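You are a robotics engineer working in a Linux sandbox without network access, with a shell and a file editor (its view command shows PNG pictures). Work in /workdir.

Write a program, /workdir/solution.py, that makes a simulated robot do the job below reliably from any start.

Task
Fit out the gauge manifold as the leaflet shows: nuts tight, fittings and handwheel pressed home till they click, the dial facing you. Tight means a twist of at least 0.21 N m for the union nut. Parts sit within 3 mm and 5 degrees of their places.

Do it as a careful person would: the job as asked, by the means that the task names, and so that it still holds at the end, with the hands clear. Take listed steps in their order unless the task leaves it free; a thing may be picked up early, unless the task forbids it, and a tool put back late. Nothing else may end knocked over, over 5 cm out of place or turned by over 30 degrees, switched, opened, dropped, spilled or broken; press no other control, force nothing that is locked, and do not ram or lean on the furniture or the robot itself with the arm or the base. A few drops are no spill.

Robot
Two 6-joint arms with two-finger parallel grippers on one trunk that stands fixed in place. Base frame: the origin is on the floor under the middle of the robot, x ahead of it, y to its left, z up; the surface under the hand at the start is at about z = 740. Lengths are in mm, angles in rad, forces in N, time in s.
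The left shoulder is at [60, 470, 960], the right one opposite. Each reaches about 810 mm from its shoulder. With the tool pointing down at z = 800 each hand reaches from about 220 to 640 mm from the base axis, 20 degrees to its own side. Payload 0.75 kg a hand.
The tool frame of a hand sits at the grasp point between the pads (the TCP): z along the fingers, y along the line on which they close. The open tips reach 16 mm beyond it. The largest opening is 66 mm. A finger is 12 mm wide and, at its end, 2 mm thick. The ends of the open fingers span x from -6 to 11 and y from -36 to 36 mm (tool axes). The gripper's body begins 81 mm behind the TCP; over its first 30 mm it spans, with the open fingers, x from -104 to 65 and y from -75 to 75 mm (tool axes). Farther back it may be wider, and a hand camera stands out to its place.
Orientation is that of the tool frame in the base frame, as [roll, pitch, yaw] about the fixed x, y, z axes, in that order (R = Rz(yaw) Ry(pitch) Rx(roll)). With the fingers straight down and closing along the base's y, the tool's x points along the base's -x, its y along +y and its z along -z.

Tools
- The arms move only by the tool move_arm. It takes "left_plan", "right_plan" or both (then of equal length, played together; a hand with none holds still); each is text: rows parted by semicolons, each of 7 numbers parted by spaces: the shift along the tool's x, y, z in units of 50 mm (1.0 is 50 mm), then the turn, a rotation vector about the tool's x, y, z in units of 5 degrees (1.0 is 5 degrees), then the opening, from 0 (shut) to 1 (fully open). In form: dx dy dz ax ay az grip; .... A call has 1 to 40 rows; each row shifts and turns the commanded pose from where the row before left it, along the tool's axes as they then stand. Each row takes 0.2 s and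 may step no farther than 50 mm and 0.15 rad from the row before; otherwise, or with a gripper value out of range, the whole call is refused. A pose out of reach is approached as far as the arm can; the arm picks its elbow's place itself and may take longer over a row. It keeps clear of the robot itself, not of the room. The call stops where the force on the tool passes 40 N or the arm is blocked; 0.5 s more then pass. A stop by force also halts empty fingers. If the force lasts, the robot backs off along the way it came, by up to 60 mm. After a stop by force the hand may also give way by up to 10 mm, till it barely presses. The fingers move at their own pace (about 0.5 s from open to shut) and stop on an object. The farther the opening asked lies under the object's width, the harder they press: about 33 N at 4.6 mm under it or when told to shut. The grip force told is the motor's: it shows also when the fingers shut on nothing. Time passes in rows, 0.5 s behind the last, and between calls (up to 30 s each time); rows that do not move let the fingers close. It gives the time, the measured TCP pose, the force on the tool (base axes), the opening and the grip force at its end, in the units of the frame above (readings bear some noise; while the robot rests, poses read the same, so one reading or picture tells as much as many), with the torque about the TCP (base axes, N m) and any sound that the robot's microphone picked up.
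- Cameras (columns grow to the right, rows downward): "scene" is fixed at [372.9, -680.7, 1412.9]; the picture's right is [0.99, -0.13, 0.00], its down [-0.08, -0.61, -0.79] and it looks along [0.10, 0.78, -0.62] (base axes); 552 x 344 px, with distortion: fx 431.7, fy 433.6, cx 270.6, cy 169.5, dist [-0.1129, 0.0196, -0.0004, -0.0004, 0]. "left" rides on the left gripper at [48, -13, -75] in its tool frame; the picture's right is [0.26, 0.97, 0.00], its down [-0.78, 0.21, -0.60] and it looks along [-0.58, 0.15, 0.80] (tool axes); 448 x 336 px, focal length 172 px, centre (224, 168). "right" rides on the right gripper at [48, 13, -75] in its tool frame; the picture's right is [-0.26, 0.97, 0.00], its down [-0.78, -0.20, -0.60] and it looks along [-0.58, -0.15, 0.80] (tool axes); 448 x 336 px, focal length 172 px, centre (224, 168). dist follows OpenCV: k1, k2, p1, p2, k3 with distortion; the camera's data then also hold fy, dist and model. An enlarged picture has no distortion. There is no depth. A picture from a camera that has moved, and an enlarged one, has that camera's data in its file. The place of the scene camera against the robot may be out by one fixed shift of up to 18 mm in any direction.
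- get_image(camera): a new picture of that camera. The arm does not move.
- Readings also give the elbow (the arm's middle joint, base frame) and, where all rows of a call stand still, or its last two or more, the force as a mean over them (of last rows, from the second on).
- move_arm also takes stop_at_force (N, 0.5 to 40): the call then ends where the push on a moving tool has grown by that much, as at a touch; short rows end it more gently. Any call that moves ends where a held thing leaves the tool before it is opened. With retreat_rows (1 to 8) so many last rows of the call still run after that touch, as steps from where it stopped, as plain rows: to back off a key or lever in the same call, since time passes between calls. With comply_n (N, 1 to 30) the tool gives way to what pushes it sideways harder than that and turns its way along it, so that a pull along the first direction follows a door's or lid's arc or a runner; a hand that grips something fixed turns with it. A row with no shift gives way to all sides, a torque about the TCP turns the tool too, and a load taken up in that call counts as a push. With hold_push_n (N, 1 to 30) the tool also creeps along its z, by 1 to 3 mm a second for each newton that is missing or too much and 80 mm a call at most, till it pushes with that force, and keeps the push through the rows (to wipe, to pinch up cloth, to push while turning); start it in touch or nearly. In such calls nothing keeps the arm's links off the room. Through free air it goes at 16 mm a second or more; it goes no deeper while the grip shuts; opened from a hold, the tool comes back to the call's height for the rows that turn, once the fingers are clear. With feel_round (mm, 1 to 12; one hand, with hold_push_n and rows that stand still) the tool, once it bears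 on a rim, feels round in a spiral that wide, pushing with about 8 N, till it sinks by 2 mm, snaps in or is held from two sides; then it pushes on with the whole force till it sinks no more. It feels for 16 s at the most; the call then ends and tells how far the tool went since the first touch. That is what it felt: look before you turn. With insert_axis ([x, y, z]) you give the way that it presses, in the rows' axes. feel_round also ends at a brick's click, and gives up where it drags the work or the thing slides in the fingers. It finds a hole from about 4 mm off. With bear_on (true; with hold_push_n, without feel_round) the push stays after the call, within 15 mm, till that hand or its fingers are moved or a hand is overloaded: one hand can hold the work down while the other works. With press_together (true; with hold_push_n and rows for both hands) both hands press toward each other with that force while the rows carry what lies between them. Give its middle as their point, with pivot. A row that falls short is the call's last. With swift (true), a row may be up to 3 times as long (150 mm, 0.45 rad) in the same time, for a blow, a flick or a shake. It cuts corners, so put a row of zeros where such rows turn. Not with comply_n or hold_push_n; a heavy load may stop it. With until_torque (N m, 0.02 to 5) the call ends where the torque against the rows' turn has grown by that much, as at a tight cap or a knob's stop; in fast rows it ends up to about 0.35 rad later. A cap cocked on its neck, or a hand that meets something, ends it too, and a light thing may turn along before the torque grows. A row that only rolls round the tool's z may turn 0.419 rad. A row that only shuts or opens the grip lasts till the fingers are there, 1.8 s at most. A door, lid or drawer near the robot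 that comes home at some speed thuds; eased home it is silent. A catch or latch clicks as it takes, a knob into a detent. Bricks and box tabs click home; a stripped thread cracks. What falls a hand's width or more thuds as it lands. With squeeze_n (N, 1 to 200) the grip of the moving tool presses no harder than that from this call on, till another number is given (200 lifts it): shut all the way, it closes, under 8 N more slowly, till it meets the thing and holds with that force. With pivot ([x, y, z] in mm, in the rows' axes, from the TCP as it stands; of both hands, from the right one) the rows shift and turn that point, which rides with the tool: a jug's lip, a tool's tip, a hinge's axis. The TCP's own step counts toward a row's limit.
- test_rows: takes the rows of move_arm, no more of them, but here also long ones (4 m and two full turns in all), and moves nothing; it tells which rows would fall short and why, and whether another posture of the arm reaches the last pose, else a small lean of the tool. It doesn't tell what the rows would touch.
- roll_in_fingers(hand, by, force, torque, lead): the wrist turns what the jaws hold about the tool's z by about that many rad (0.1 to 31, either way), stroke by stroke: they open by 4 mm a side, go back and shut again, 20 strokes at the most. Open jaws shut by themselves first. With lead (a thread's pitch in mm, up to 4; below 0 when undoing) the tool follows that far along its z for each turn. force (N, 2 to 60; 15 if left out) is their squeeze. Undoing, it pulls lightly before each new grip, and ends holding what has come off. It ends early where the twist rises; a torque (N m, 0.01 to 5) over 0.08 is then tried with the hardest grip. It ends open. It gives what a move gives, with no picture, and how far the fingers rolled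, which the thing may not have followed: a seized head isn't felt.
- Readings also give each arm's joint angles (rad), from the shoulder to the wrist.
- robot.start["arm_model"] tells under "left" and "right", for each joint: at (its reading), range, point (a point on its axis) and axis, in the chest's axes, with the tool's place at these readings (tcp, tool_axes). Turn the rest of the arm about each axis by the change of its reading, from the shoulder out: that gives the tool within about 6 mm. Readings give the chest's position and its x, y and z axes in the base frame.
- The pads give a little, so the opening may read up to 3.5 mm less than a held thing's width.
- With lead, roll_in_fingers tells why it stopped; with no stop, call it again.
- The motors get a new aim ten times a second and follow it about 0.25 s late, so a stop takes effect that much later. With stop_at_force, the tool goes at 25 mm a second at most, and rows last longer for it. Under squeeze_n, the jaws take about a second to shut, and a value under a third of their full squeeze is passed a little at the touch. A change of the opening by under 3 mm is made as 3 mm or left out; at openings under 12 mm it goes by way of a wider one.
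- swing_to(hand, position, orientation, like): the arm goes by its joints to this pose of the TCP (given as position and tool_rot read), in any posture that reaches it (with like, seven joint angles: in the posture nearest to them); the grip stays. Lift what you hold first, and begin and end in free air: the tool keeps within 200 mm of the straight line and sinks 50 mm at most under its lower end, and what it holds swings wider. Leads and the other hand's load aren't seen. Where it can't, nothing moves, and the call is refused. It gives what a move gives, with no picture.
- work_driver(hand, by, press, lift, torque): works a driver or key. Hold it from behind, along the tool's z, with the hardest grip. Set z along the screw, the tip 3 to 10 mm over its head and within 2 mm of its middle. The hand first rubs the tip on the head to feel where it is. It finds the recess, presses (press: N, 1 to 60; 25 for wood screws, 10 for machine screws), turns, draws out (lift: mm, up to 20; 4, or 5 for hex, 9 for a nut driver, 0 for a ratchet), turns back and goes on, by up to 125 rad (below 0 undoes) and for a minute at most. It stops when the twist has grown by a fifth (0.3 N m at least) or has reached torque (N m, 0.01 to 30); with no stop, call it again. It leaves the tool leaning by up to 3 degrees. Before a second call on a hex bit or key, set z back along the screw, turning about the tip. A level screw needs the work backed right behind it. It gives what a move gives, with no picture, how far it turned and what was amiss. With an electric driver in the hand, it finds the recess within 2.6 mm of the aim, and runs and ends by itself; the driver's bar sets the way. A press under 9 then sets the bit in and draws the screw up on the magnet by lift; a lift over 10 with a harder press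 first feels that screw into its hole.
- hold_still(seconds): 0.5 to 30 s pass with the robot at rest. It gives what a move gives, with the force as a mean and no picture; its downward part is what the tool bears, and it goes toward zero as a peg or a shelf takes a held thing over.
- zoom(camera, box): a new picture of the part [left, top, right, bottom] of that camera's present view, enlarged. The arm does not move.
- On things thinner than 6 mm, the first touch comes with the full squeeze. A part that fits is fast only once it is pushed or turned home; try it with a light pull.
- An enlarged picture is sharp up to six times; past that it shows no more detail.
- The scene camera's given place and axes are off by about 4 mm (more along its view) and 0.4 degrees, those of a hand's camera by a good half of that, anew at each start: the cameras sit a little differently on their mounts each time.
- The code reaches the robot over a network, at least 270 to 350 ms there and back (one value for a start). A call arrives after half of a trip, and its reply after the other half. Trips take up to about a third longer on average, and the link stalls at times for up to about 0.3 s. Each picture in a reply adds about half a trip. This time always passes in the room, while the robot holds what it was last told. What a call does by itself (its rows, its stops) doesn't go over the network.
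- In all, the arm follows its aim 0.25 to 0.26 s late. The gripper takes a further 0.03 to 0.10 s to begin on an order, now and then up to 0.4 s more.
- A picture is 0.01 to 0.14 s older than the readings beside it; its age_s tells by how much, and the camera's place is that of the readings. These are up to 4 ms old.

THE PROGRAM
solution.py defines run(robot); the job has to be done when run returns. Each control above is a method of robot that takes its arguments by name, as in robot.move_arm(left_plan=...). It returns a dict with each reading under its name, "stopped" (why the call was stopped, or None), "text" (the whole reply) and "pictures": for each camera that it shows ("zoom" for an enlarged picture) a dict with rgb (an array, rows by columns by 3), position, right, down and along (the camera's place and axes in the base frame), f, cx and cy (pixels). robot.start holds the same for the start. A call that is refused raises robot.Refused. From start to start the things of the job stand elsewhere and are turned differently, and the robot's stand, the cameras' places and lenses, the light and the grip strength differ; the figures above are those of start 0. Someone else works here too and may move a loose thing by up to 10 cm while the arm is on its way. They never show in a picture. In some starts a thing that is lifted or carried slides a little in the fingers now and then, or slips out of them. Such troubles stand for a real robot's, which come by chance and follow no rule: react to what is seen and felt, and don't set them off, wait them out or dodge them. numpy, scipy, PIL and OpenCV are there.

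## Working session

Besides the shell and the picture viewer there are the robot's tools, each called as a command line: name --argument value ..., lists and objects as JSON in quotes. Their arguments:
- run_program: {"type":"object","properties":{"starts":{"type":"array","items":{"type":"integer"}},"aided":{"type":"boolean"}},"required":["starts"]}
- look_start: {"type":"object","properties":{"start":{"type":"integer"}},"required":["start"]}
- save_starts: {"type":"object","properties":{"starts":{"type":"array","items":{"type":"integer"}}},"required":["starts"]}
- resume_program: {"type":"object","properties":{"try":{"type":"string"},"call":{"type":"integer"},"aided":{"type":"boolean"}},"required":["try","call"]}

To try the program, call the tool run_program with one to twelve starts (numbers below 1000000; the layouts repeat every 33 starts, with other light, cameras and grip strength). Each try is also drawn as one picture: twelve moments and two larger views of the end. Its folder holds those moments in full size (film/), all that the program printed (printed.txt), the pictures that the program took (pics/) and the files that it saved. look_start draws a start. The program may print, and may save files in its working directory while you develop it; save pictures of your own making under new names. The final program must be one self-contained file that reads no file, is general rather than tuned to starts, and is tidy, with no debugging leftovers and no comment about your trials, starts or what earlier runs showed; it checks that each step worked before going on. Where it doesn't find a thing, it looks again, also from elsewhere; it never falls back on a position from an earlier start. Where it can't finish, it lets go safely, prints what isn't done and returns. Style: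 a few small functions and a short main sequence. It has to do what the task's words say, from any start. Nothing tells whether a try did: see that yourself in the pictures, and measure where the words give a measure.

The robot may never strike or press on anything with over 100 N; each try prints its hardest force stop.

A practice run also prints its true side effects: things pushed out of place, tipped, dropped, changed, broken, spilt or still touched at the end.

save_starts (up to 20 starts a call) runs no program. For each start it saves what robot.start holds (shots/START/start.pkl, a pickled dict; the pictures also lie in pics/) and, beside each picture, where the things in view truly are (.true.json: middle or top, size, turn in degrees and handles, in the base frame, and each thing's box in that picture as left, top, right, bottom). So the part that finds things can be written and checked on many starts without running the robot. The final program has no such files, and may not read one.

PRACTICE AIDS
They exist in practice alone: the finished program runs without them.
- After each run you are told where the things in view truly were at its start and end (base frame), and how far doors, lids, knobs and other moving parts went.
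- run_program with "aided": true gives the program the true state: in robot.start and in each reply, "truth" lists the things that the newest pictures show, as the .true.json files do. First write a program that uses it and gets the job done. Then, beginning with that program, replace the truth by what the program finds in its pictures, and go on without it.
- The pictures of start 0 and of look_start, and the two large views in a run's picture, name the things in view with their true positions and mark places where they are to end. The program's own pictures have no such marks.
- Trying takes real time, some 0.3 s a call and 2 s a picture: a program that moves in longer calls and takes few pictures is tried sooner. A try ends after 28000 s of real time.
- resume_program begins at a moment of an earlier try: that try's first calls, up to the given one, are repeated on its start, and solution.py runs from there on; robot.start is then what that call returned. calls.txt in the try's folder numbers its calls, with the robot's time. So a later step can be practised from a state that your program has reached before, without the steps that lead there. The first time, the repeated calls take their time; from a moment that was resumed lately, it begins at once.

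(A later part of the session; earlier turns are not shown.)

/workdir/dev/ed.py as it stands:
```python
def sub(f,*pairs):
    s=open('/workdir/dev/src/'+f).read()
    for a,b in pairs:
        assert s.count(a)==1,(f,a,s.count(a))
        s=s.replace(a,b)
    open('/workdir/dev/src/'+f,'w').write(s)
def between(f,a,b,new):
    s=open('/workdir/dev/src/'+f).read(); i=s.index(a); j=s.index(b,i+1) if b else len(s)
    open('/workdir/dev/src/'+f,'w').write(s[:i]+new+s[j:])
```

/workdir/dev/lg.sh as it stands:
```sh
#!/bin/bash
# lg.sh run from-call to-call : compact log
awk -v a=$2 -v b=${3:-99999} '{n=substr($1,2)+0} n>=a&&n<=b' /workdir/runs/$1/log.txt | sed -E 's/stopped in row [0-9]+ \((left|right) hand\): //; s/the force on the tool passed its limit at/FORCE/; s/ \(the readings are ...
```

run_program --starts '[0,1,2,3,4,9,12,14]'

```text
start 0: the program ran to its end; ended at 1772 s after 1039 calls; force stops 1, the hardest at 43 N; side effects: none; picture: runs/031_start0/film.png
truly, at the start (base frame, mm): sealing ferrule middle [389.0, 46.0, 746.0], turned 141.0 degrees; sealing ferrule middle [405.0, 8.0, 746.0], turned 50.0 degrees; sealing ferrule middle [622.0, 145.0, 746.0], turned -171.0 degrees; sealing ferrule middle [528.0, 208.0, 746.0], turned -154.0 degrees; union nut middle [318.0, -62.0, 749.0], turned 62.0 degrees; dial gauge middle [570.0, -40.0, 792.0], turned -90.0 degrees; union nut middle [572.0, -219.0, 749.0], turned 45.0 degrees; vacuum sensor middle [570.0, 100.0, 792.0], turned -90.0 degrees; union nut middle [497.0, -20.0, 749.0], turned 105.0 degrees; vent fitting middle [570.0, -110.0, 779.0], turned -90.0 degrees; union nut middle [267.0, 81.0, 749.0], turned -156.0 degrees; hose nozzle middle [570.0, 30.0,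 783.0], turned -90.0 degrees; valve handwheel middle [296.0, -142.0, 752.0], turned 15.0 degrees
truly, at the end (base frame, mm): union nut middle [460.0, 54.0, 797.0], turned -127.0 degrees; dial gauge middle [460.0, 120.0, 826.0], turned -89.0 degrees; union nut middle [460.0, -12.0, 797.0], turned -149.0 degrees; vacuum sensor middle [460.0, 54.0, 826.0], turned -126.0 degrees; union nut middle [460.0, -78.0, 797.0], turned -51.0 degrees; vent fitting middle [460.0, -12.0, 813.0], turned -84.0 degrees; union nut middle [460.0, 120.0, 797.0], turned 11.0 degrees; hose nozzle middle [460.0, -78.0, 817.0], turned -118.0 degrees; valve handwheel middle [460.0, -140.0, 802.0], turned 3.0 degrees; wear plate middle [560.0, -635.0, 752.0], turned -90.0 degrees

start 1: the program ran to its end; ended at 2346 s after 1687 calls; force stops 0; side effects: manifold gauge is still touched; picture: runs/031_start1/film.png
truly, at the start (base frame, mm): sealing ferrule middle [634.0, 114.0, 746.0], turned 164.0 degrees; sealing ferrule middle [443.0, 84.0, 746.0], turned 60.0 degrees; sealing ferrule middle [282.0, 128.0, 746.0], turned -4.0 degrees; union nut middle [356.0, 139.0, 749.0], turned -19.0 degrees; dial gauge middle [520.0, 110.0, 792.0], turned -90.0 degrees; union nut middle [282.0, -24.0, 749.0], turned -109.0 degrees; vacuum sensor middle [520.0, 250.0, 792.0], turned -90.0 degrees; union nut middle [401.0, -66.0, 749.0], turned 113.0 degrees; vent fitting middle [520.0, 40.0, 779.0], turned -90.0 degrees; union nut middle [469.0, -59.0, 749.0], turned -162.0 degrees; hose nozzle middle [520.0, 180.0, 783.0], turned -90.0 degrees; valve handwheel middle [312.0, 297.0, 752.0], turned -18.0 degrees
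truly, at the end (base frame, mm): sealing ferrule middle [634.0, 114.0, 746.0], turned 164.0 degrees; sealing ferrule middle [410.0, 138.0, 797.0], turned 21.0 degrees; sealing ferrule middle [411.0, 204.0, 797.0], turned 157.0 degrees; union nut middle [356.0, 139.0, 749.0], turned -19.0 degrees; dial gauge middle [276.0, 401.0, 954.0], turned 88.0 degrees; union nut middle [282.0, -24.0, 749.0], turned -109.0 degrees; vacuum sensor middle [520.0, 250.0, 792.0], turned -90.0 degrees; union nut middle [401.0, -66.0, 749.0], turned 113.0 degrees; vent fitting middle [520.0, 40.0, 779.0], turned -90.0 degrees; union nut middle [469.0, -59.0, 749.0], turned -162.0 degrees; hose nozzle middle [520.0, 180.0, 783.0], turned -90.0 degrees; valve handwheel middle [312.0, 297.0, 752.0], turned -18.0 degrees; wear plate middle [510.0, -485.0, 752.0], turned -90.0 degrees; gear case middle [600.0, -485.0, 757.0], turned -90.0 degrees
Stopped: the hand could not be freed. Not done: ferrule (hose port), nut (dial port), nut (sensor port), nut (vent port), nut (hose port), hose, vent, dial, sensor, handwheel

start 2: the program ran to its end; ended at 2150 s after 1472 calls; force stops 0; side effects: manifold gauge is still touched; picture: runs/031_start2/film.png
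truly, at the start (base frame, mm): sealing ferrule middle [522.0, -7.0, 746.0], turned 60.0 degrees; sealing ferrule middle [418.0, -63.0, 746.0], turned 12.0 degrees; sealing ferrule middle [326.0, -61.0, 746.0], turned -153.0 degrees; sealing ferrule middle [383.0, 173.0, 746.0], turned 97.0 degrees; union nut middle [498.0, -99.0, 749.0], turned 80.0 degrees; dial gauge middle [570.0, -90.0, 792.0], turned -90.0 degrees; union nut middle [484.0, 143.0, 749.0], turned -64.0 degrees; vacuum sensor middle [570.0, 50.0, 792.0], turned -90.0 degrees; union nut middle [402.0, 111.0, 749.0], turned 21.0 degrees; vent fitting middle [570.0, -160.0, 779.0], turned -90.0 degrees; union nut middle [668.0, -100.0, 749.0], turned 25.0 degrees; hose nozzle middle [570.0, -20.0, 783.0], turned -90.0 degrees; valve handwheel middle [316.0, 70.0, 752.0], turned -136.0 degrees
truly, at the end (base frame, mm): sealing ferrule middle [460.0, -128.0, 797.0], turned 60.0 degrees; sealing ferrule middle [460.0, -61.0, 797.0], turned 41.0 degrees; sealing ferrule middle [460.0, 5.0, 797.0], turned -145.0 degrees; union nut middle [506.0, -99.0, 756.0], turned -2.0 degrees; dial gauge middle [266.0, -407.0, 953.0], turned 95.0 degrees; union nut middle [460.0, 4.0, 797.0], turned -167.0 degrees; vacuum sensor middle [570.0, 50.0, 792.0], turned -90.0 degrees; union nut middle [460.0, 70.0, 797.0], turned -131.0 degrees; vent fitting middle [570.0, -160.0, 779.0], turned -90.0 degrees; union nut middle [668.0, -100.0, 749.0], turned 25.0 degrees; hose nozzle middle [570.0, -20.0, 783.0], turned -90.0 degrees
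Stopped: the hand could not be freed. Not done: nut (vent port), nut (hose port), hose, vent, dial, sensor, handwheel

start 3: the program ran to its end; ended at 340 s after 207 calls; force stops 0; side effects: none; picture: runs/031_start3/film.png
truly, at the start (base frame, mm): sealing ferrule middle [684.0, 176.0, 746.0], turned 106.0 degrees; sealing ferrule middle [430.0, 65.0, 746.0], turned -63.0 degrees; sealing ferrule middle [419.0, 270.0, 746.0], turned 54.0 degrees; sealing ferrule middle [507.0, 151.0, 746.0], turned -103.0 degrees; union nut middle [370.0, 253.0, 749.0], turned 161.0 degrees; dial gauge middle [570.0, 60.0, 792.0], turned -90.0 degrees; union nut middle [299.0, -138.0, 749.0], turned 124.0 degrees; vacuum sensor middle [570.0, 200.0, 792.0], turned -90.0 degrees; union nut middle [304.0, 179.0, 749.0], turned 26.0 degrees; vent fitting middle [570.0, -10.0, 779.0], turned -90.0 degrees; union nut middle [517.0, -101.0, 749.0], turned 12.0 degrees; hose nozzle middle [570.0, 130.0, 783.0], turned -90.0 degrees; valve handwheel middle [325.0, -20.0, 752.0], turned -97.0 degrees
truly, at the end (base frame, mm): sealing ferrule middle [684.0, 176.0, 746.0], turned 106.0 degrees; sealing ferrule middle [460.0, 88.0, 797.0], turned -53.0 degrees; sealing ferrule middle [461.0, 220.0, 797.0], turned 34.0 degrees; sealing ferrule middle [461.0, 154.0, 798.0], turned -118.0 degrees; union nut middle [370.0, 253.0, 749.0], turned 161.0 degrees; dial gauge middle [570.0, 60.0, 792.0], turned -90.0 degrees; union nut middle [299.0, -138.0, 749.0], turned 124.0 degrees; vacuum sensor middle [570.0, 200.0, 792.0], turned -90.0 degrees; vent fitting middle [570.0, -10.0, 779.0], turned -90.0 degrees; union nut middle [517.0, -101.0, 749.0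], turned 12.0 degrees; hose nozzle middle [570.0, 130.0, 783.0], turned -90.0 degrees; valve handwheel middle [325.0, -20.0, 752.0], turned -97.0 degrees; wear plate middle [560.0, -535.0, 752.0], turned -90.0 degrees
Stopped: fitting the ferrule did not succeed. Not done: ferrule (hose port), nut (dial port), nut (sensor port), nut (vent port), nut (hose port), hose, vent, dial, sensor, handwheel

start 4: the program ran to its end; ended at 1618 s after 969 calls; force stops 0; side effects: none; picture: runs/031_start4/film.png
truly, at the start (base frame, mm): sealing ferrule middle [368.0, 161.0, 746.0], turned -128.0 degrees; sealing ferrule middle [391.0, -2.0, 746.0], turned -122.0 degrees; sealing ferrule middle [370.0, -115.0, 746.0], turned 107.0 degrees; union nut middle [306.0, 141.0, 749.0], turned -173.0 degrees; dial gauge middle [570.0, 10.0, 792.0], turned -90.0 degrees; union nut middle [494.0, 225.0, 749.0], turned 147.0 degrees; vacuum sensor middle [570.0, 150.0, 792.0], turned -90.0 degrees; union nut middle [635.0, 114.0, 749.0], turned 55.0 degrees; vent fitting middle [570.0, -60.0, 779.0], turned -90.0 degrees; union nut middle [293.0, 25.0, 749.0], turned 106.0 degrees; hose nozzle middle [570.0, 80.0, 783.0], turned -90.0 degrees; valve handwheel middle [416.0, 41.0, 752.0], turned -179.0 degrees
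truly, at the end (base frame, mm): union nut middle [460.0, 170.0, 797.0], turned 55.0 degrees; dial gauge middle [460.0, 170.0, 826.0], turned -89.0 degrees; union nut middle [460.0, 38.0, 797.0], turned 40.0 degrees; vacuum sensor middle [460.0, 104.0, 826.0], turned -111.0 degrees; union nut middle [460.0, -28.0, 797.0], turned 159.0 degrees; vent fitting middle [460.0, 38.0, 813.0], turned -84.0 degrees; union nut middle [460.0, 104.0, 797.0], turned -73.0 degrees; hose nozzle middle [460.0, -28.0, 817.0], turned -108.0 degrees; valve handwheel middle [460.0, -90.0, 802.0], turned -166.0 degrees; wear plate middle [560.0, -585.0, 752.0], turned -90.0 degrees

start 9: the program ran to its end; ended at 1758 s after 1010 calls; force stops 1, the hardest at 42 N; side effects: none; picture: runs/031_start9/film.png
truly, at the start (base frame, mm): sealing ferrule middle [292.0, -27.0, 746.0], turned 72.0 degrees; sealing ferrule middle [329.0, -39.0, 746.0], turned 100.0 degrees; sealing ferrule middle [376.0, 48.0, 746.0], turned -45.0 degrees; sealing ferrule middle [492.0, 186.0, 746.0], turned -54.0 degrees; union nut middle [638.0, -156.0, 749.0], turned 83.0 degrees; dial gauge middle [570.0, -40.0, 792.0], turned -90.0 degrees; union nut middle [346.0, -213.0, 749.0], turned 32.0 degrees; vacuum sensor middle [570.0, 100.0, 792.0], turned -90.0 degrees; union nut middle [642.0, 44.0, 749.0], turned -109.0 degrees; vent fitting middle [570.0, -110.0, 779.0], turned -90.0 degrees; union nut middle [576.0, -193.0, 749.0], turned -130.0 degrees; hose nozzle middle [570.0, 30.0, 783.0], turned -90.0 degrees; valve handwheel middle [297.0, -130.0, 752.0], turned 37.0 degrees
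truly, at the end (base frame, mm): union nut middle [460.0, -12.0, 797.0], turned -64.0 degrees; dial gauge middle [460.0, 120.0, 826.0], turned -94.0 degrees; union nut middle [460.0, 120.0, 797.0], turned -79.0 degrees; vacuum sensor middle [460.0, 54.0, 826.0], turned 16.0 degrees; union nut middle [460.0, -78.0, 797.0], turned 92.0 degrees; vent fitting middle [460.0, -12.0, 813.0], turned -89.0 degrees; union nut middle [460.0, 54.0, 797.0], turned 45.0 degrees; hose nozzle middle [460.0, -78.0, 817.0], turned -106.0 degrees; valve handwheel middle [460.0, -140.0, 802.0], turned 29.0 degrees; wear plate middle [560.0, -635.0, 752.0], turned -90.0 degrees

start 12: the program ran to its end; ended at 180 s after 93 calls; force stops 0; side effects: none; picture: runs/031_start12/film.png
truly, at the start (base frame, mm): sealing ferrule middle [408.0, 221.0, 746.0], turned 165.0 degrees; sealing ferrule middle [407.0, 159.0, 746.0], turned -69.0 degrees; sealing ferrule middle [552.0, 156.0, 746.0], turned 49.0 degrees; sealing ferrule middle [538.0, 214.0, 746.0], turned -167.0 degrees; union nut middle [419.0, -178.0, 749.0], turned 113.0 degrees; dial gauge middle [620.0, -40.0, 792.0], turned -90.0 degrees; union nut middle [325.0, -101.0, 749.0], turned 4.0 degrees; vacuum sensor middle [620.0, 100.0, 792.0], turned -90.0 degrees; union nut middle [437.0, 3.0, 749.0], turned -167.0 degrees; vent fitting middle [620.0, -110.0, 779.0], turned -90.0 degrees; union nut middle [387.0, 87.0, 749.0], turned 19.0 degrees; hose nozzle middle [620.0, 30.0, 783.0], turned -90.0 degrees; valve handwheel middle [640.0, 185.0, 752.0], turned 135.0 degrees
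truly, at the end (base frame, mm): sealing ferrule middle [408.0, 221.0, 746.0], turned 165.0 degrees; sealing ferrule middle [407.0, 159.0, 746.0], turned -69.0 degrees; sealing ferrule middle [552.0, 156.0, 746.0], turned 49.0 degrees; sealing ferrule middle [538.0, 214.0, 746.0], turned -167.0 degrees; union nut middle [419.0, -178.0, 749.0], turned 113.0 degrees; dial gauge middle [620.0, -40.0, 792.0], turned -90.0 degrees; union nut middle [325.0, -101.0, 749.0], turned 4.0 degrees; vacuum sensor middle [620.0, 100.0, 792.0], turned -90.0 degrees; union nut middle [437.0, 3.0, 749.0], turned -167.0 degrees; vent fitting middle [620.0, -110.0, 779.0], turned -90.0 degrees; union nut middle [387.0, 87.0, 749.0], turned 19.0 degrees; hose nozzle middle [620.0, 30.0, 783.0], turned -90.0 degrees; valve handwheel middle [640.0, 185.0, 752.0], turned 135.0 degrees
Stopped: fitting the ferrule did not succeed. Not done: ferrule (dial port), ferrule (sensor port), ferrule (vent port), ferrule (hose port), nut (dial port), nut (sensor port), nut (vent port), nut (hose port), hose, vent, dial, sensor, handwheel

start 14: the program ran to its end; ended at 1628 s after 979 calls; force stops 1, the hardest at 40 N; side effects: none; picture: runs/031_start14/film.png
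truly, at the start (base frame, mm): sealing ferrule middle [325.0, 112.0, 746.0], turned -177.0 degrees; sealing ferrule middle [490.0, 215.0, 746.0], turned -122.0 degrees; sealing ferrule middle [298.0, -135.0, 746.0], turned 121.0 degrees; sealing ferrule middle [350.0, 211.0, 746.0], turned -45.0 degrees; union nut middle [347.0, 57.0, 749.0], turned -75.0 degrees; dial gauge middle [570.0, -40.0, 792.0], turned -90.0 degrees; union nut middle [632.0, 127.0, 749.0], turned 40.0 degrees; vacuum sensor middle [570.0, 100.0, 792.0], turned -90.0 degrees; union nut middle [390.0, -20.0, 749.0], turned 64.0 degrees; vent fitting middle [570.0, -110.0, 779.0], turned -90.0 degrees; union nut middle [339.0, -215.0, 749.0], turned 9.0 degrees; hose nozzle middle [570.0, 30.0, 783.0], turned -90.0 degrees; valve handwheel middle [304.0, -20.0, 752.0], turned -18.0 degrees
truly, at the end (base frame, mm): dial gauge middle [460.0, 120.0, 826.0], turned -93.0 degrees; union nut middle [460.0, -78.0, 797.0], turned -163.0 degrees; vacuum sensor middle [460.0, 54.0, 826.0], turned -127.0 degrees; union nut middle [460.0, 54.0, 797.0], turned -126.0 degrees; vent fitting middle [460.0, -12.0, 813.0], turned -82.0 degrees; union nut middle [460.0, -12.0, 797.0], turned 162.0 degrees; hose nozzle middle [460.0, -78.0, 817.0], turned -114.0 degrees; valve handwheel middle [460.0, -140.0, 802.0], turned -40.0 degrees; wear plate middle [560.0, -635.0, 752.0], turned -90.0 degrees
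```

```bash
cd /workdir/dev
echo == 12; ./lg.sh 031_start12 0 | grep -v spot | sed -n '3,11p'; echo == 3; ./lg.sh 031_start3 160 | head -12; echo == 1; ./lg.sh 031_start1 170 420 | grep -v spot | head -32
```

```text
== 12
#63 searched v110,-110 d110,-40 h110,30 s110,100 n-123,87 n-91,-178 n-73,3 n-185,-101 f42,156 f-102,159 f-102,222 h134,188 f29,216 missing []
#63 STEP 0 ferrule dial real 125s
#63 CARRY ferrule [28.9,215.5,0.1] tilt 0 left cost 23 tool 6/6 reach 523/553 to [0.0,120.0,50.7]
#64 !! Upset there is no free way
#64 recover 
#66 CARRY ferrule [28.9,215.5,0.1] tilt 0 left cost 23 tool 6/6 reach 523/553 to [0.0,120.0,50.7]
#66 !! Upset there is no free way
#66 recover 
#68 CARRY ferrule [28.9,215.5,0.1] tilt 0 left cost 23 tool 6/6 reach 523/553 to [0.0,120.0,50.7]
== 3
#174 push True 6.2@0/0.3 4.2@0/0.7 3.7@0/0.5 3.8@0/0.2 3.5@1/0.2 3.0@2/0.1 3.3@2/0.2 2.8@3/0.5 2.3@3/0.3 2.2@3/0.7 2.0@4/0.6 2.1@5/0.7 1.7@6/0.5 1.5@7/0.5 1.4@9/0.2 0.9@10/0.2 1.0@10/0.4 0.9@12/0.3
#178 look ferrule n88 s0.98 True at [0.2,-12.1,51.2] moved [0.2,-0.1,0.5] tilt 0.6 
#178 carried True
#178 STEP 3 ferrule hose real 244s
#178 CARRY ferrule [223.2,75.4,0.8] tilt 0 left cost 98 tool 36/36 reach 564/534 to [0.0,-78.0,50.7]
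#178 !! Upset there is no free way
#178 recover 
#180 CARRY ferrule [223.2,75.4,0.8] tilt 0 left cost 98 tool 36/36 reach 564/534 to [0.0,-78.0,50.7]
#180 !! Upset there is no free way
#180 recover 
#182 CARRY ferrule [223.2,75.4,0.8] tilt 0 left cost 98 tool 36/36 reach 564/534 to [0.0,-78.0,50.7]
#182 !! Upset there is no free way
== 1
#180 push False 5.3@0/0.8 5.1@0/0.7 4.9@1/1.0 4.5@2/0.8 4.3@2/0.6 4.3@3/0.5
#183 hand ferrule n79 s0.92 moved(tool) [0.0,-0.0,-0.1] [0.1,-0.0,0.0] w 14.8
#208 push True 5.9@0/0.2 4.6@0/0.5 4.6@0/0.4 4.5@1/0.3 4.2@2/0.5 3.8@3/0.6 3.7@4/0.3 3.4@5/0.3 2.8@6/0.3 2.4@6/0.2 2.4@6/0.2 2.4@7/0.4 2.2@9/0.6 1.2@10/0.4 1.1@10/0.5 0.9@12/0.6
#212 look ferrule n81 s0.90 True at [-0.1,-11.6,51.6] moved [-0.1,0.4,0.9] tilt 0.2 
#212 carried True
#212 STEP 3 ferrule hose real 258s
#212 CARRY dial [110.0,-40.0,4.0] tilt 0 left cost 133 tool 36/54 reach 488/495 to [-108.4,-46.0,11.0]
#215 look dial n78 s0.79 True at [110.0,-40.0,4.0] moved [-0.0,0.0,-0.0] tilt 0.7 yaw 0.2
#232 draw 1.9@-0/0.6 3.6@-0/1.2 5.8@-0/0.6 8.3@-0/0.4 10.3@-0/0.3 10.9@-0/0.9 14.0@-2/0.9 17.3@-1/0.9 18.6@-0/0.2 22.9@-2/0.5 28.1@-1/1.0
#234 hand dial n75 s0.76 moved(tool) [0.6,0.1,1.4] [-0.0,0.6,0.1] w 47.9
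#236 !! Upset a pose was out of reach
#236 recover 
#240 draw 6.1@-0/6.4 13.4@-0/3.8 20.3@-0/4.9 27.1@-0/4.1
#242 hand dial n51 s0.73 moved(tool) [-0.5,0.0,-0.1] [-0.1,-0.3,0.1] w 47.9
#245 hand dial n74 s0.76 moved(tool) [0.4,-0.0,0.1] [0.1,0.3,-0.1] w 47.9
#262 push False 22.2@0/0.3 20.7@0/0.2 20.7@0/0.4 20.7@1/0.6 20.8@2/0.8 20.2@3/0.6 20.2@3/0.6
#265 hand dial n69 s0.70 moved(tool) [-2.2,-0.0,-2.2] [-0.4,-1.9,0.5] w 47.9
#282 push True 23.0@0/0.5 20.1@1/1.0 16.6@1/1.6 12.8@1/0.1 7.9@1/1.5 3.0@1/2.0 -0.7@1/0.4 -1.3@1/0.4 -1.2@1/0.7 -1.1@2/1.0 -1.0@3/0.8 -1.1@4/1.1 -1.2@5/0.6
#286 CARRY dial [110.0,-40.0,4.0] tilt 0 left cost 133 tool 36/54 reach 488/494 to [-108.4,-46.0,11.0]
#289 look dial n50 s0.51 False at [109.7,-40.0,1.8] moved [-0.3,-0.0,-2.2] tilt 1.4 yaw 1.3
#292 look dial n117 s0.82 True at [110.9,-39.8,3.3] moved [0.9,0.2,-0.7] tilt 0.5 yaw 1.2
#308 draw 4.1@-0/0.4 7.6@-0/1.1 11.1@-0/0.6 14.1@-0/0.4 17.3@-0/0.7 19.8@-0/0.6 24.7@-0/0.5
#310 hand dial n56 s0.85 moved(tool) [1.6,-0.1,0.3] [0.0,2.4,-0.1] w 47.5
#312 !! Upset a pose was out of reach
#312 recover 
#316 draw 6.2@-0/7.6 14.3@-0/1.7 22.1@-0/0.8 29.9@-0/1.8
#318 hand dial n50 s0.75 moved(tool) [-0.7,0.1,0.3] [0.0,-0.3,0.1] w 47.5
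#321 hand dial n46 s0.69 moved(tool) [0.0,-0.0,-0.0] [-0.1,0.0,0.1] w 47.5
#340 push True 22.3@0/0.1 21.0@0/0.4 20.6@0/0.6 20.5@0/0.5 19.2@1/0.5 15.9@1/1.3 11.2@1/2.2 6.1@1/2.3 0.3@1/2.3 -0.7@1/0.9 -1.1@1/0.3 -1.1@2/0.2 -1.2@3/0.4 -1.2@4/1.5 -1.3@5/0.5
#344 CARRY dial [110.0,-40.0,4.0] tilt 0 left cost 133 tool 36/54 reach 489/494 to [-108.4,-46.0,11.0]
#347 look dial n94 s0.71 True at [110.4,-40.0,2.4] moved [0.4,0.0,-1.6] tilt 0.5 yaw 0.2
#363 draw 1.5@-0/0.7 5.0@-2/1.2 7.7@-1/0.5 10.4@-0/0.4 13.8@-0/0.6 16.0@-0/0.8 18.5@-0/0.1 19.5@-0/0.1 26.5@-2/1.3
```

```bash
cd /workdir/dev; echo == 2; ./lg.sh 031_start2 400 720 | grep -v spot | head -50
```

```text
== 2
#437 stroke left 103/110 True w 30.6 -7 -0 2 8 19 3 34 35 48 56 
#442 look nut n106 s0.95 True at [0.1,54.7,47.7] moved [0.1,0.7,-0.3] tilt 0.7 
#442 STEP 6 nut vent real 569s
#442 CARRY nut [38.3,-49.6,0.4] tilt 0 right cost 28 tool 4/4 reach 569/567 to [0.0,-12.0,51.7]
#446 look nut n110 s0.79 True at [40.2,-48.6,0.7] moved [1.9,0.9,0.3] tilt 1.4 
#448 !! Upset the fingers did not close on the nut
#448 recover 
#453 look nut n88 s0.47 False at [41.1,-55.1,0.5] moved [0.9,-6.4,-0.2] tilt 1.7 
#461 look nut n85 s0.49 False at [42.4,-54.3,0.9] moved [2.1,-5.6,0.2] tilt 1.6 
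#467 look nut n103 s0.53 False at [46.3,-46.8,0.8] moved [6.1,1.8,0.1] tilt 1.4 
#468 searched v110,-110 d110,-40 h110,30 s110,100 h-145,120 n210,-49 n45,-58 missing []
#468 CARRY dial [110.0,-40.0,4.0] tilt 0 right cost 135 tool 36/54 reach 536/464 to [-102.0,10.0,11.0]
#471 look dial n74 s0.75 True at [110.7,-40.0,3.2] moved [0.7,-0.0,-0.8] tilt 0.8 yaw -0.6
#491 draw 0.3@-0/1.8 1.7@-2/1.2 2.1@-3/1.1 6.8@-4/1.0 8.9@-2/1.1 9.3@-1/0.9 9.7@-3/0.8 12.0@-4/1.4 12.7@-2/0.8 15.4@-4/1.2 16.9@-2/1.2 19.5@-3/0.5 22.6@-2/0.8 22.4@-1/0.2 23.0@-2/0.2 28.0@-4/2.4
#493 hand dial n69 s0.71 moved(tool) [-2.9,-0.2,-2.1] [0.1,-3.2,-0.3] w 47.5
#497 hand dial n78 s0.80 moved(tool) [0.9,0.5,-1.5] [0.2,-0.2,0.0] w 47.5
#498 !! Upset a pose was out of reach
#498 recover 
#502 draw 7.6@-0/3.3 13.7@-0/6.9 19.7@-0/7.0 26.0@-0/7.3
#504 hand dial n63 s0.64 moved(tool) [3.1,-0.4,6.3] [-0.7,3.8,0.3] w 47.5
#507 hand dial n71 s0.74 moved(tool) [-0.8,-0.3,1.5] [-0.3,0.3,-0.2] w 47.5
#518 push False 22.2@0/0.6 21.3@0/0.7 21.4@0/1.3 21.0@1/0.9 21.1@2/0.9 21.1@3/0.6
#521 hand dial n79 s0.80 moved(tool) [4.9,-0.1,4.4] [-0.5,4.3,0.6] w 47.5
#532 settle 10 [-0.8,-1.4,-0.8]
#538 push False 22.7@0/0.4 20.3@1/0.5 20.3@1/0.4 20.2@2/0.0 20.2@3/0.2
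#541 hand dial n73 s0.74 moved(tool) [0.1,-0.1,0.5] [0.0,0.2,-0.1] w 47.5
#552 push False 23.9@0/0.1 23.7@1/0.6 20.9@2/2.2 21.0@2/1.7 20.1@3/1.5 20.1@3/1.1
#555 hand dial n72 s0.73 moved(tool) [-0.3,-0.1,-0.0] [-0.1,-0.2,0.1] w 47.5
#573 push False 22.9@0/0.8 21.9@1/1.9 21.8@1/1.4 21.9@2/1.7 20.4@3/3.2 19.9@3/3.1 20.2@3/2.2
#576 hand dial n79 s0.80 moved(tool) [0.2,0.0,-0.3] [0.0,-0.0,-0.1] w 47.5
#587 push False 21.8@0/0.6 20.6@0/0.9 20.3@0/1.0 20.3@1/1.2 20.4@2/1.0 20.3@3/0.9
#590 hand dial n72 s0.74 moved(tool) [-4.5,0.1,-4.2] [0.4,-3.8,-0.4] w 47.5
#613 push True 25.2@0/2.4 23.5@1/2.1 21.5@1/2.1 20.6@1/2.3 20.6@1/2.2 18.9@2/2.7 18.1@2/3.2 17.0@2/3.1 14.8@2/2.9 11.8@2/2.8 8.8@2/3.3 5.4@2/2.7 1.6@2/3.0 -0.5@2/2.8 -0.4@2/2.7 -0.7@3/3.1 -0.9@4/2.6 -0.8@5/2.5
#617 CARRY dial [110.0,-40.0,4.0] tilt 0 right cost 135 tool 36/54 reach 536/464 to [-102.0,10.0,11.0]
#620 look dial n101 s0.77 True at [111.5,-40.0,2.3] moved [1.5,-0.0,-1.7] tilt 0.9 yaw 0.3
#642 draw -0.3@-0/1.2 0.6@-2/1.0 1.9@-3/1.0 3.6@-4/1.2 4.0@-2/1.2 4.2@-4/1.3 6.2@-5/1.6 7.6@-3/1.1 11.4@-4/1.3 11.9@-2/0.9 13.2@-4/0.6 16.9@-5/1.6 19.3@-3/1.1 19.5@-1/0.8 20.9@-3/0.5 25.3@-4/1.7
#644 hand dial n71 s0.72 moved(tool) [1.1,-0.3,0.3] [-0.5,0.3,0.6] w 47.5
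#646 !! Upset a pose was out of reach
#646 recover 
#649 draw 10.4@-0/4.3 19.0@-0/3.2 26.6@-0/3.1
#651 hand dial n69 s0.70 moved(tool) [0.7,-0.0,0.9] [-0.1,0.6,0.1] w 47.5
#655 hand dial n68 s0.70 moved(tool) [0.2,-0.0,0.4] [-0.1,0.2,0.0] w 47.5
#665 push False 20.7@0/0.7 20.2@0/1.2 20.0@0/0.4 20.0@1/0.5 20.1@2/0.6 20.1@3/0.5
#668 hand dial n73 s0.75 moved(tool) [0.2,-0.0,0.3] [-0.0,0.2,-0.0] w 47.5
#678 settle 10 [0.2,-1.2,-0.7]
#686 push False 23.1@0/0.5 22.1@1/1.6 21.2@1/2.0 21.0@1/1.0 20.0@2/1.2 20.1@2/1.1 19.9@3/1.5
#689 hand dial n79 s0.81 moved(tool) [0.2,0.0,-0.1] [0.1,0.0,-0.1] w 47.5
#700 push False 21.0@0/1.4 20.5@0/0.4 20.3@0/0.4 20.5@1/0.4 20.3@2/0.1 20.2@3/0.3
#703 hand dial n79 s0.81 moved(tool) [-0.0,-0.0,0.1] [-0.0,0.0,0.0] w 47.5
#718 push False 23.9@0/1.4 23.2@1/0.5 23.1@1/0.5 20.5@2/2.3 20.3@2/1.9 20.2@3/1.9
```

```bash
cd /workdir/dev; wc -l src/*.py
```

```text
  275 src/10_geometry.py
  252 src/20_vision.py
  165 src/25_parts.py
  293 src/30_arm.py
  196 src/40_cell.py
  293 src/45_plan.py
  241 src/50_moves.py
   60 src/60_main.py
 1775 total
```

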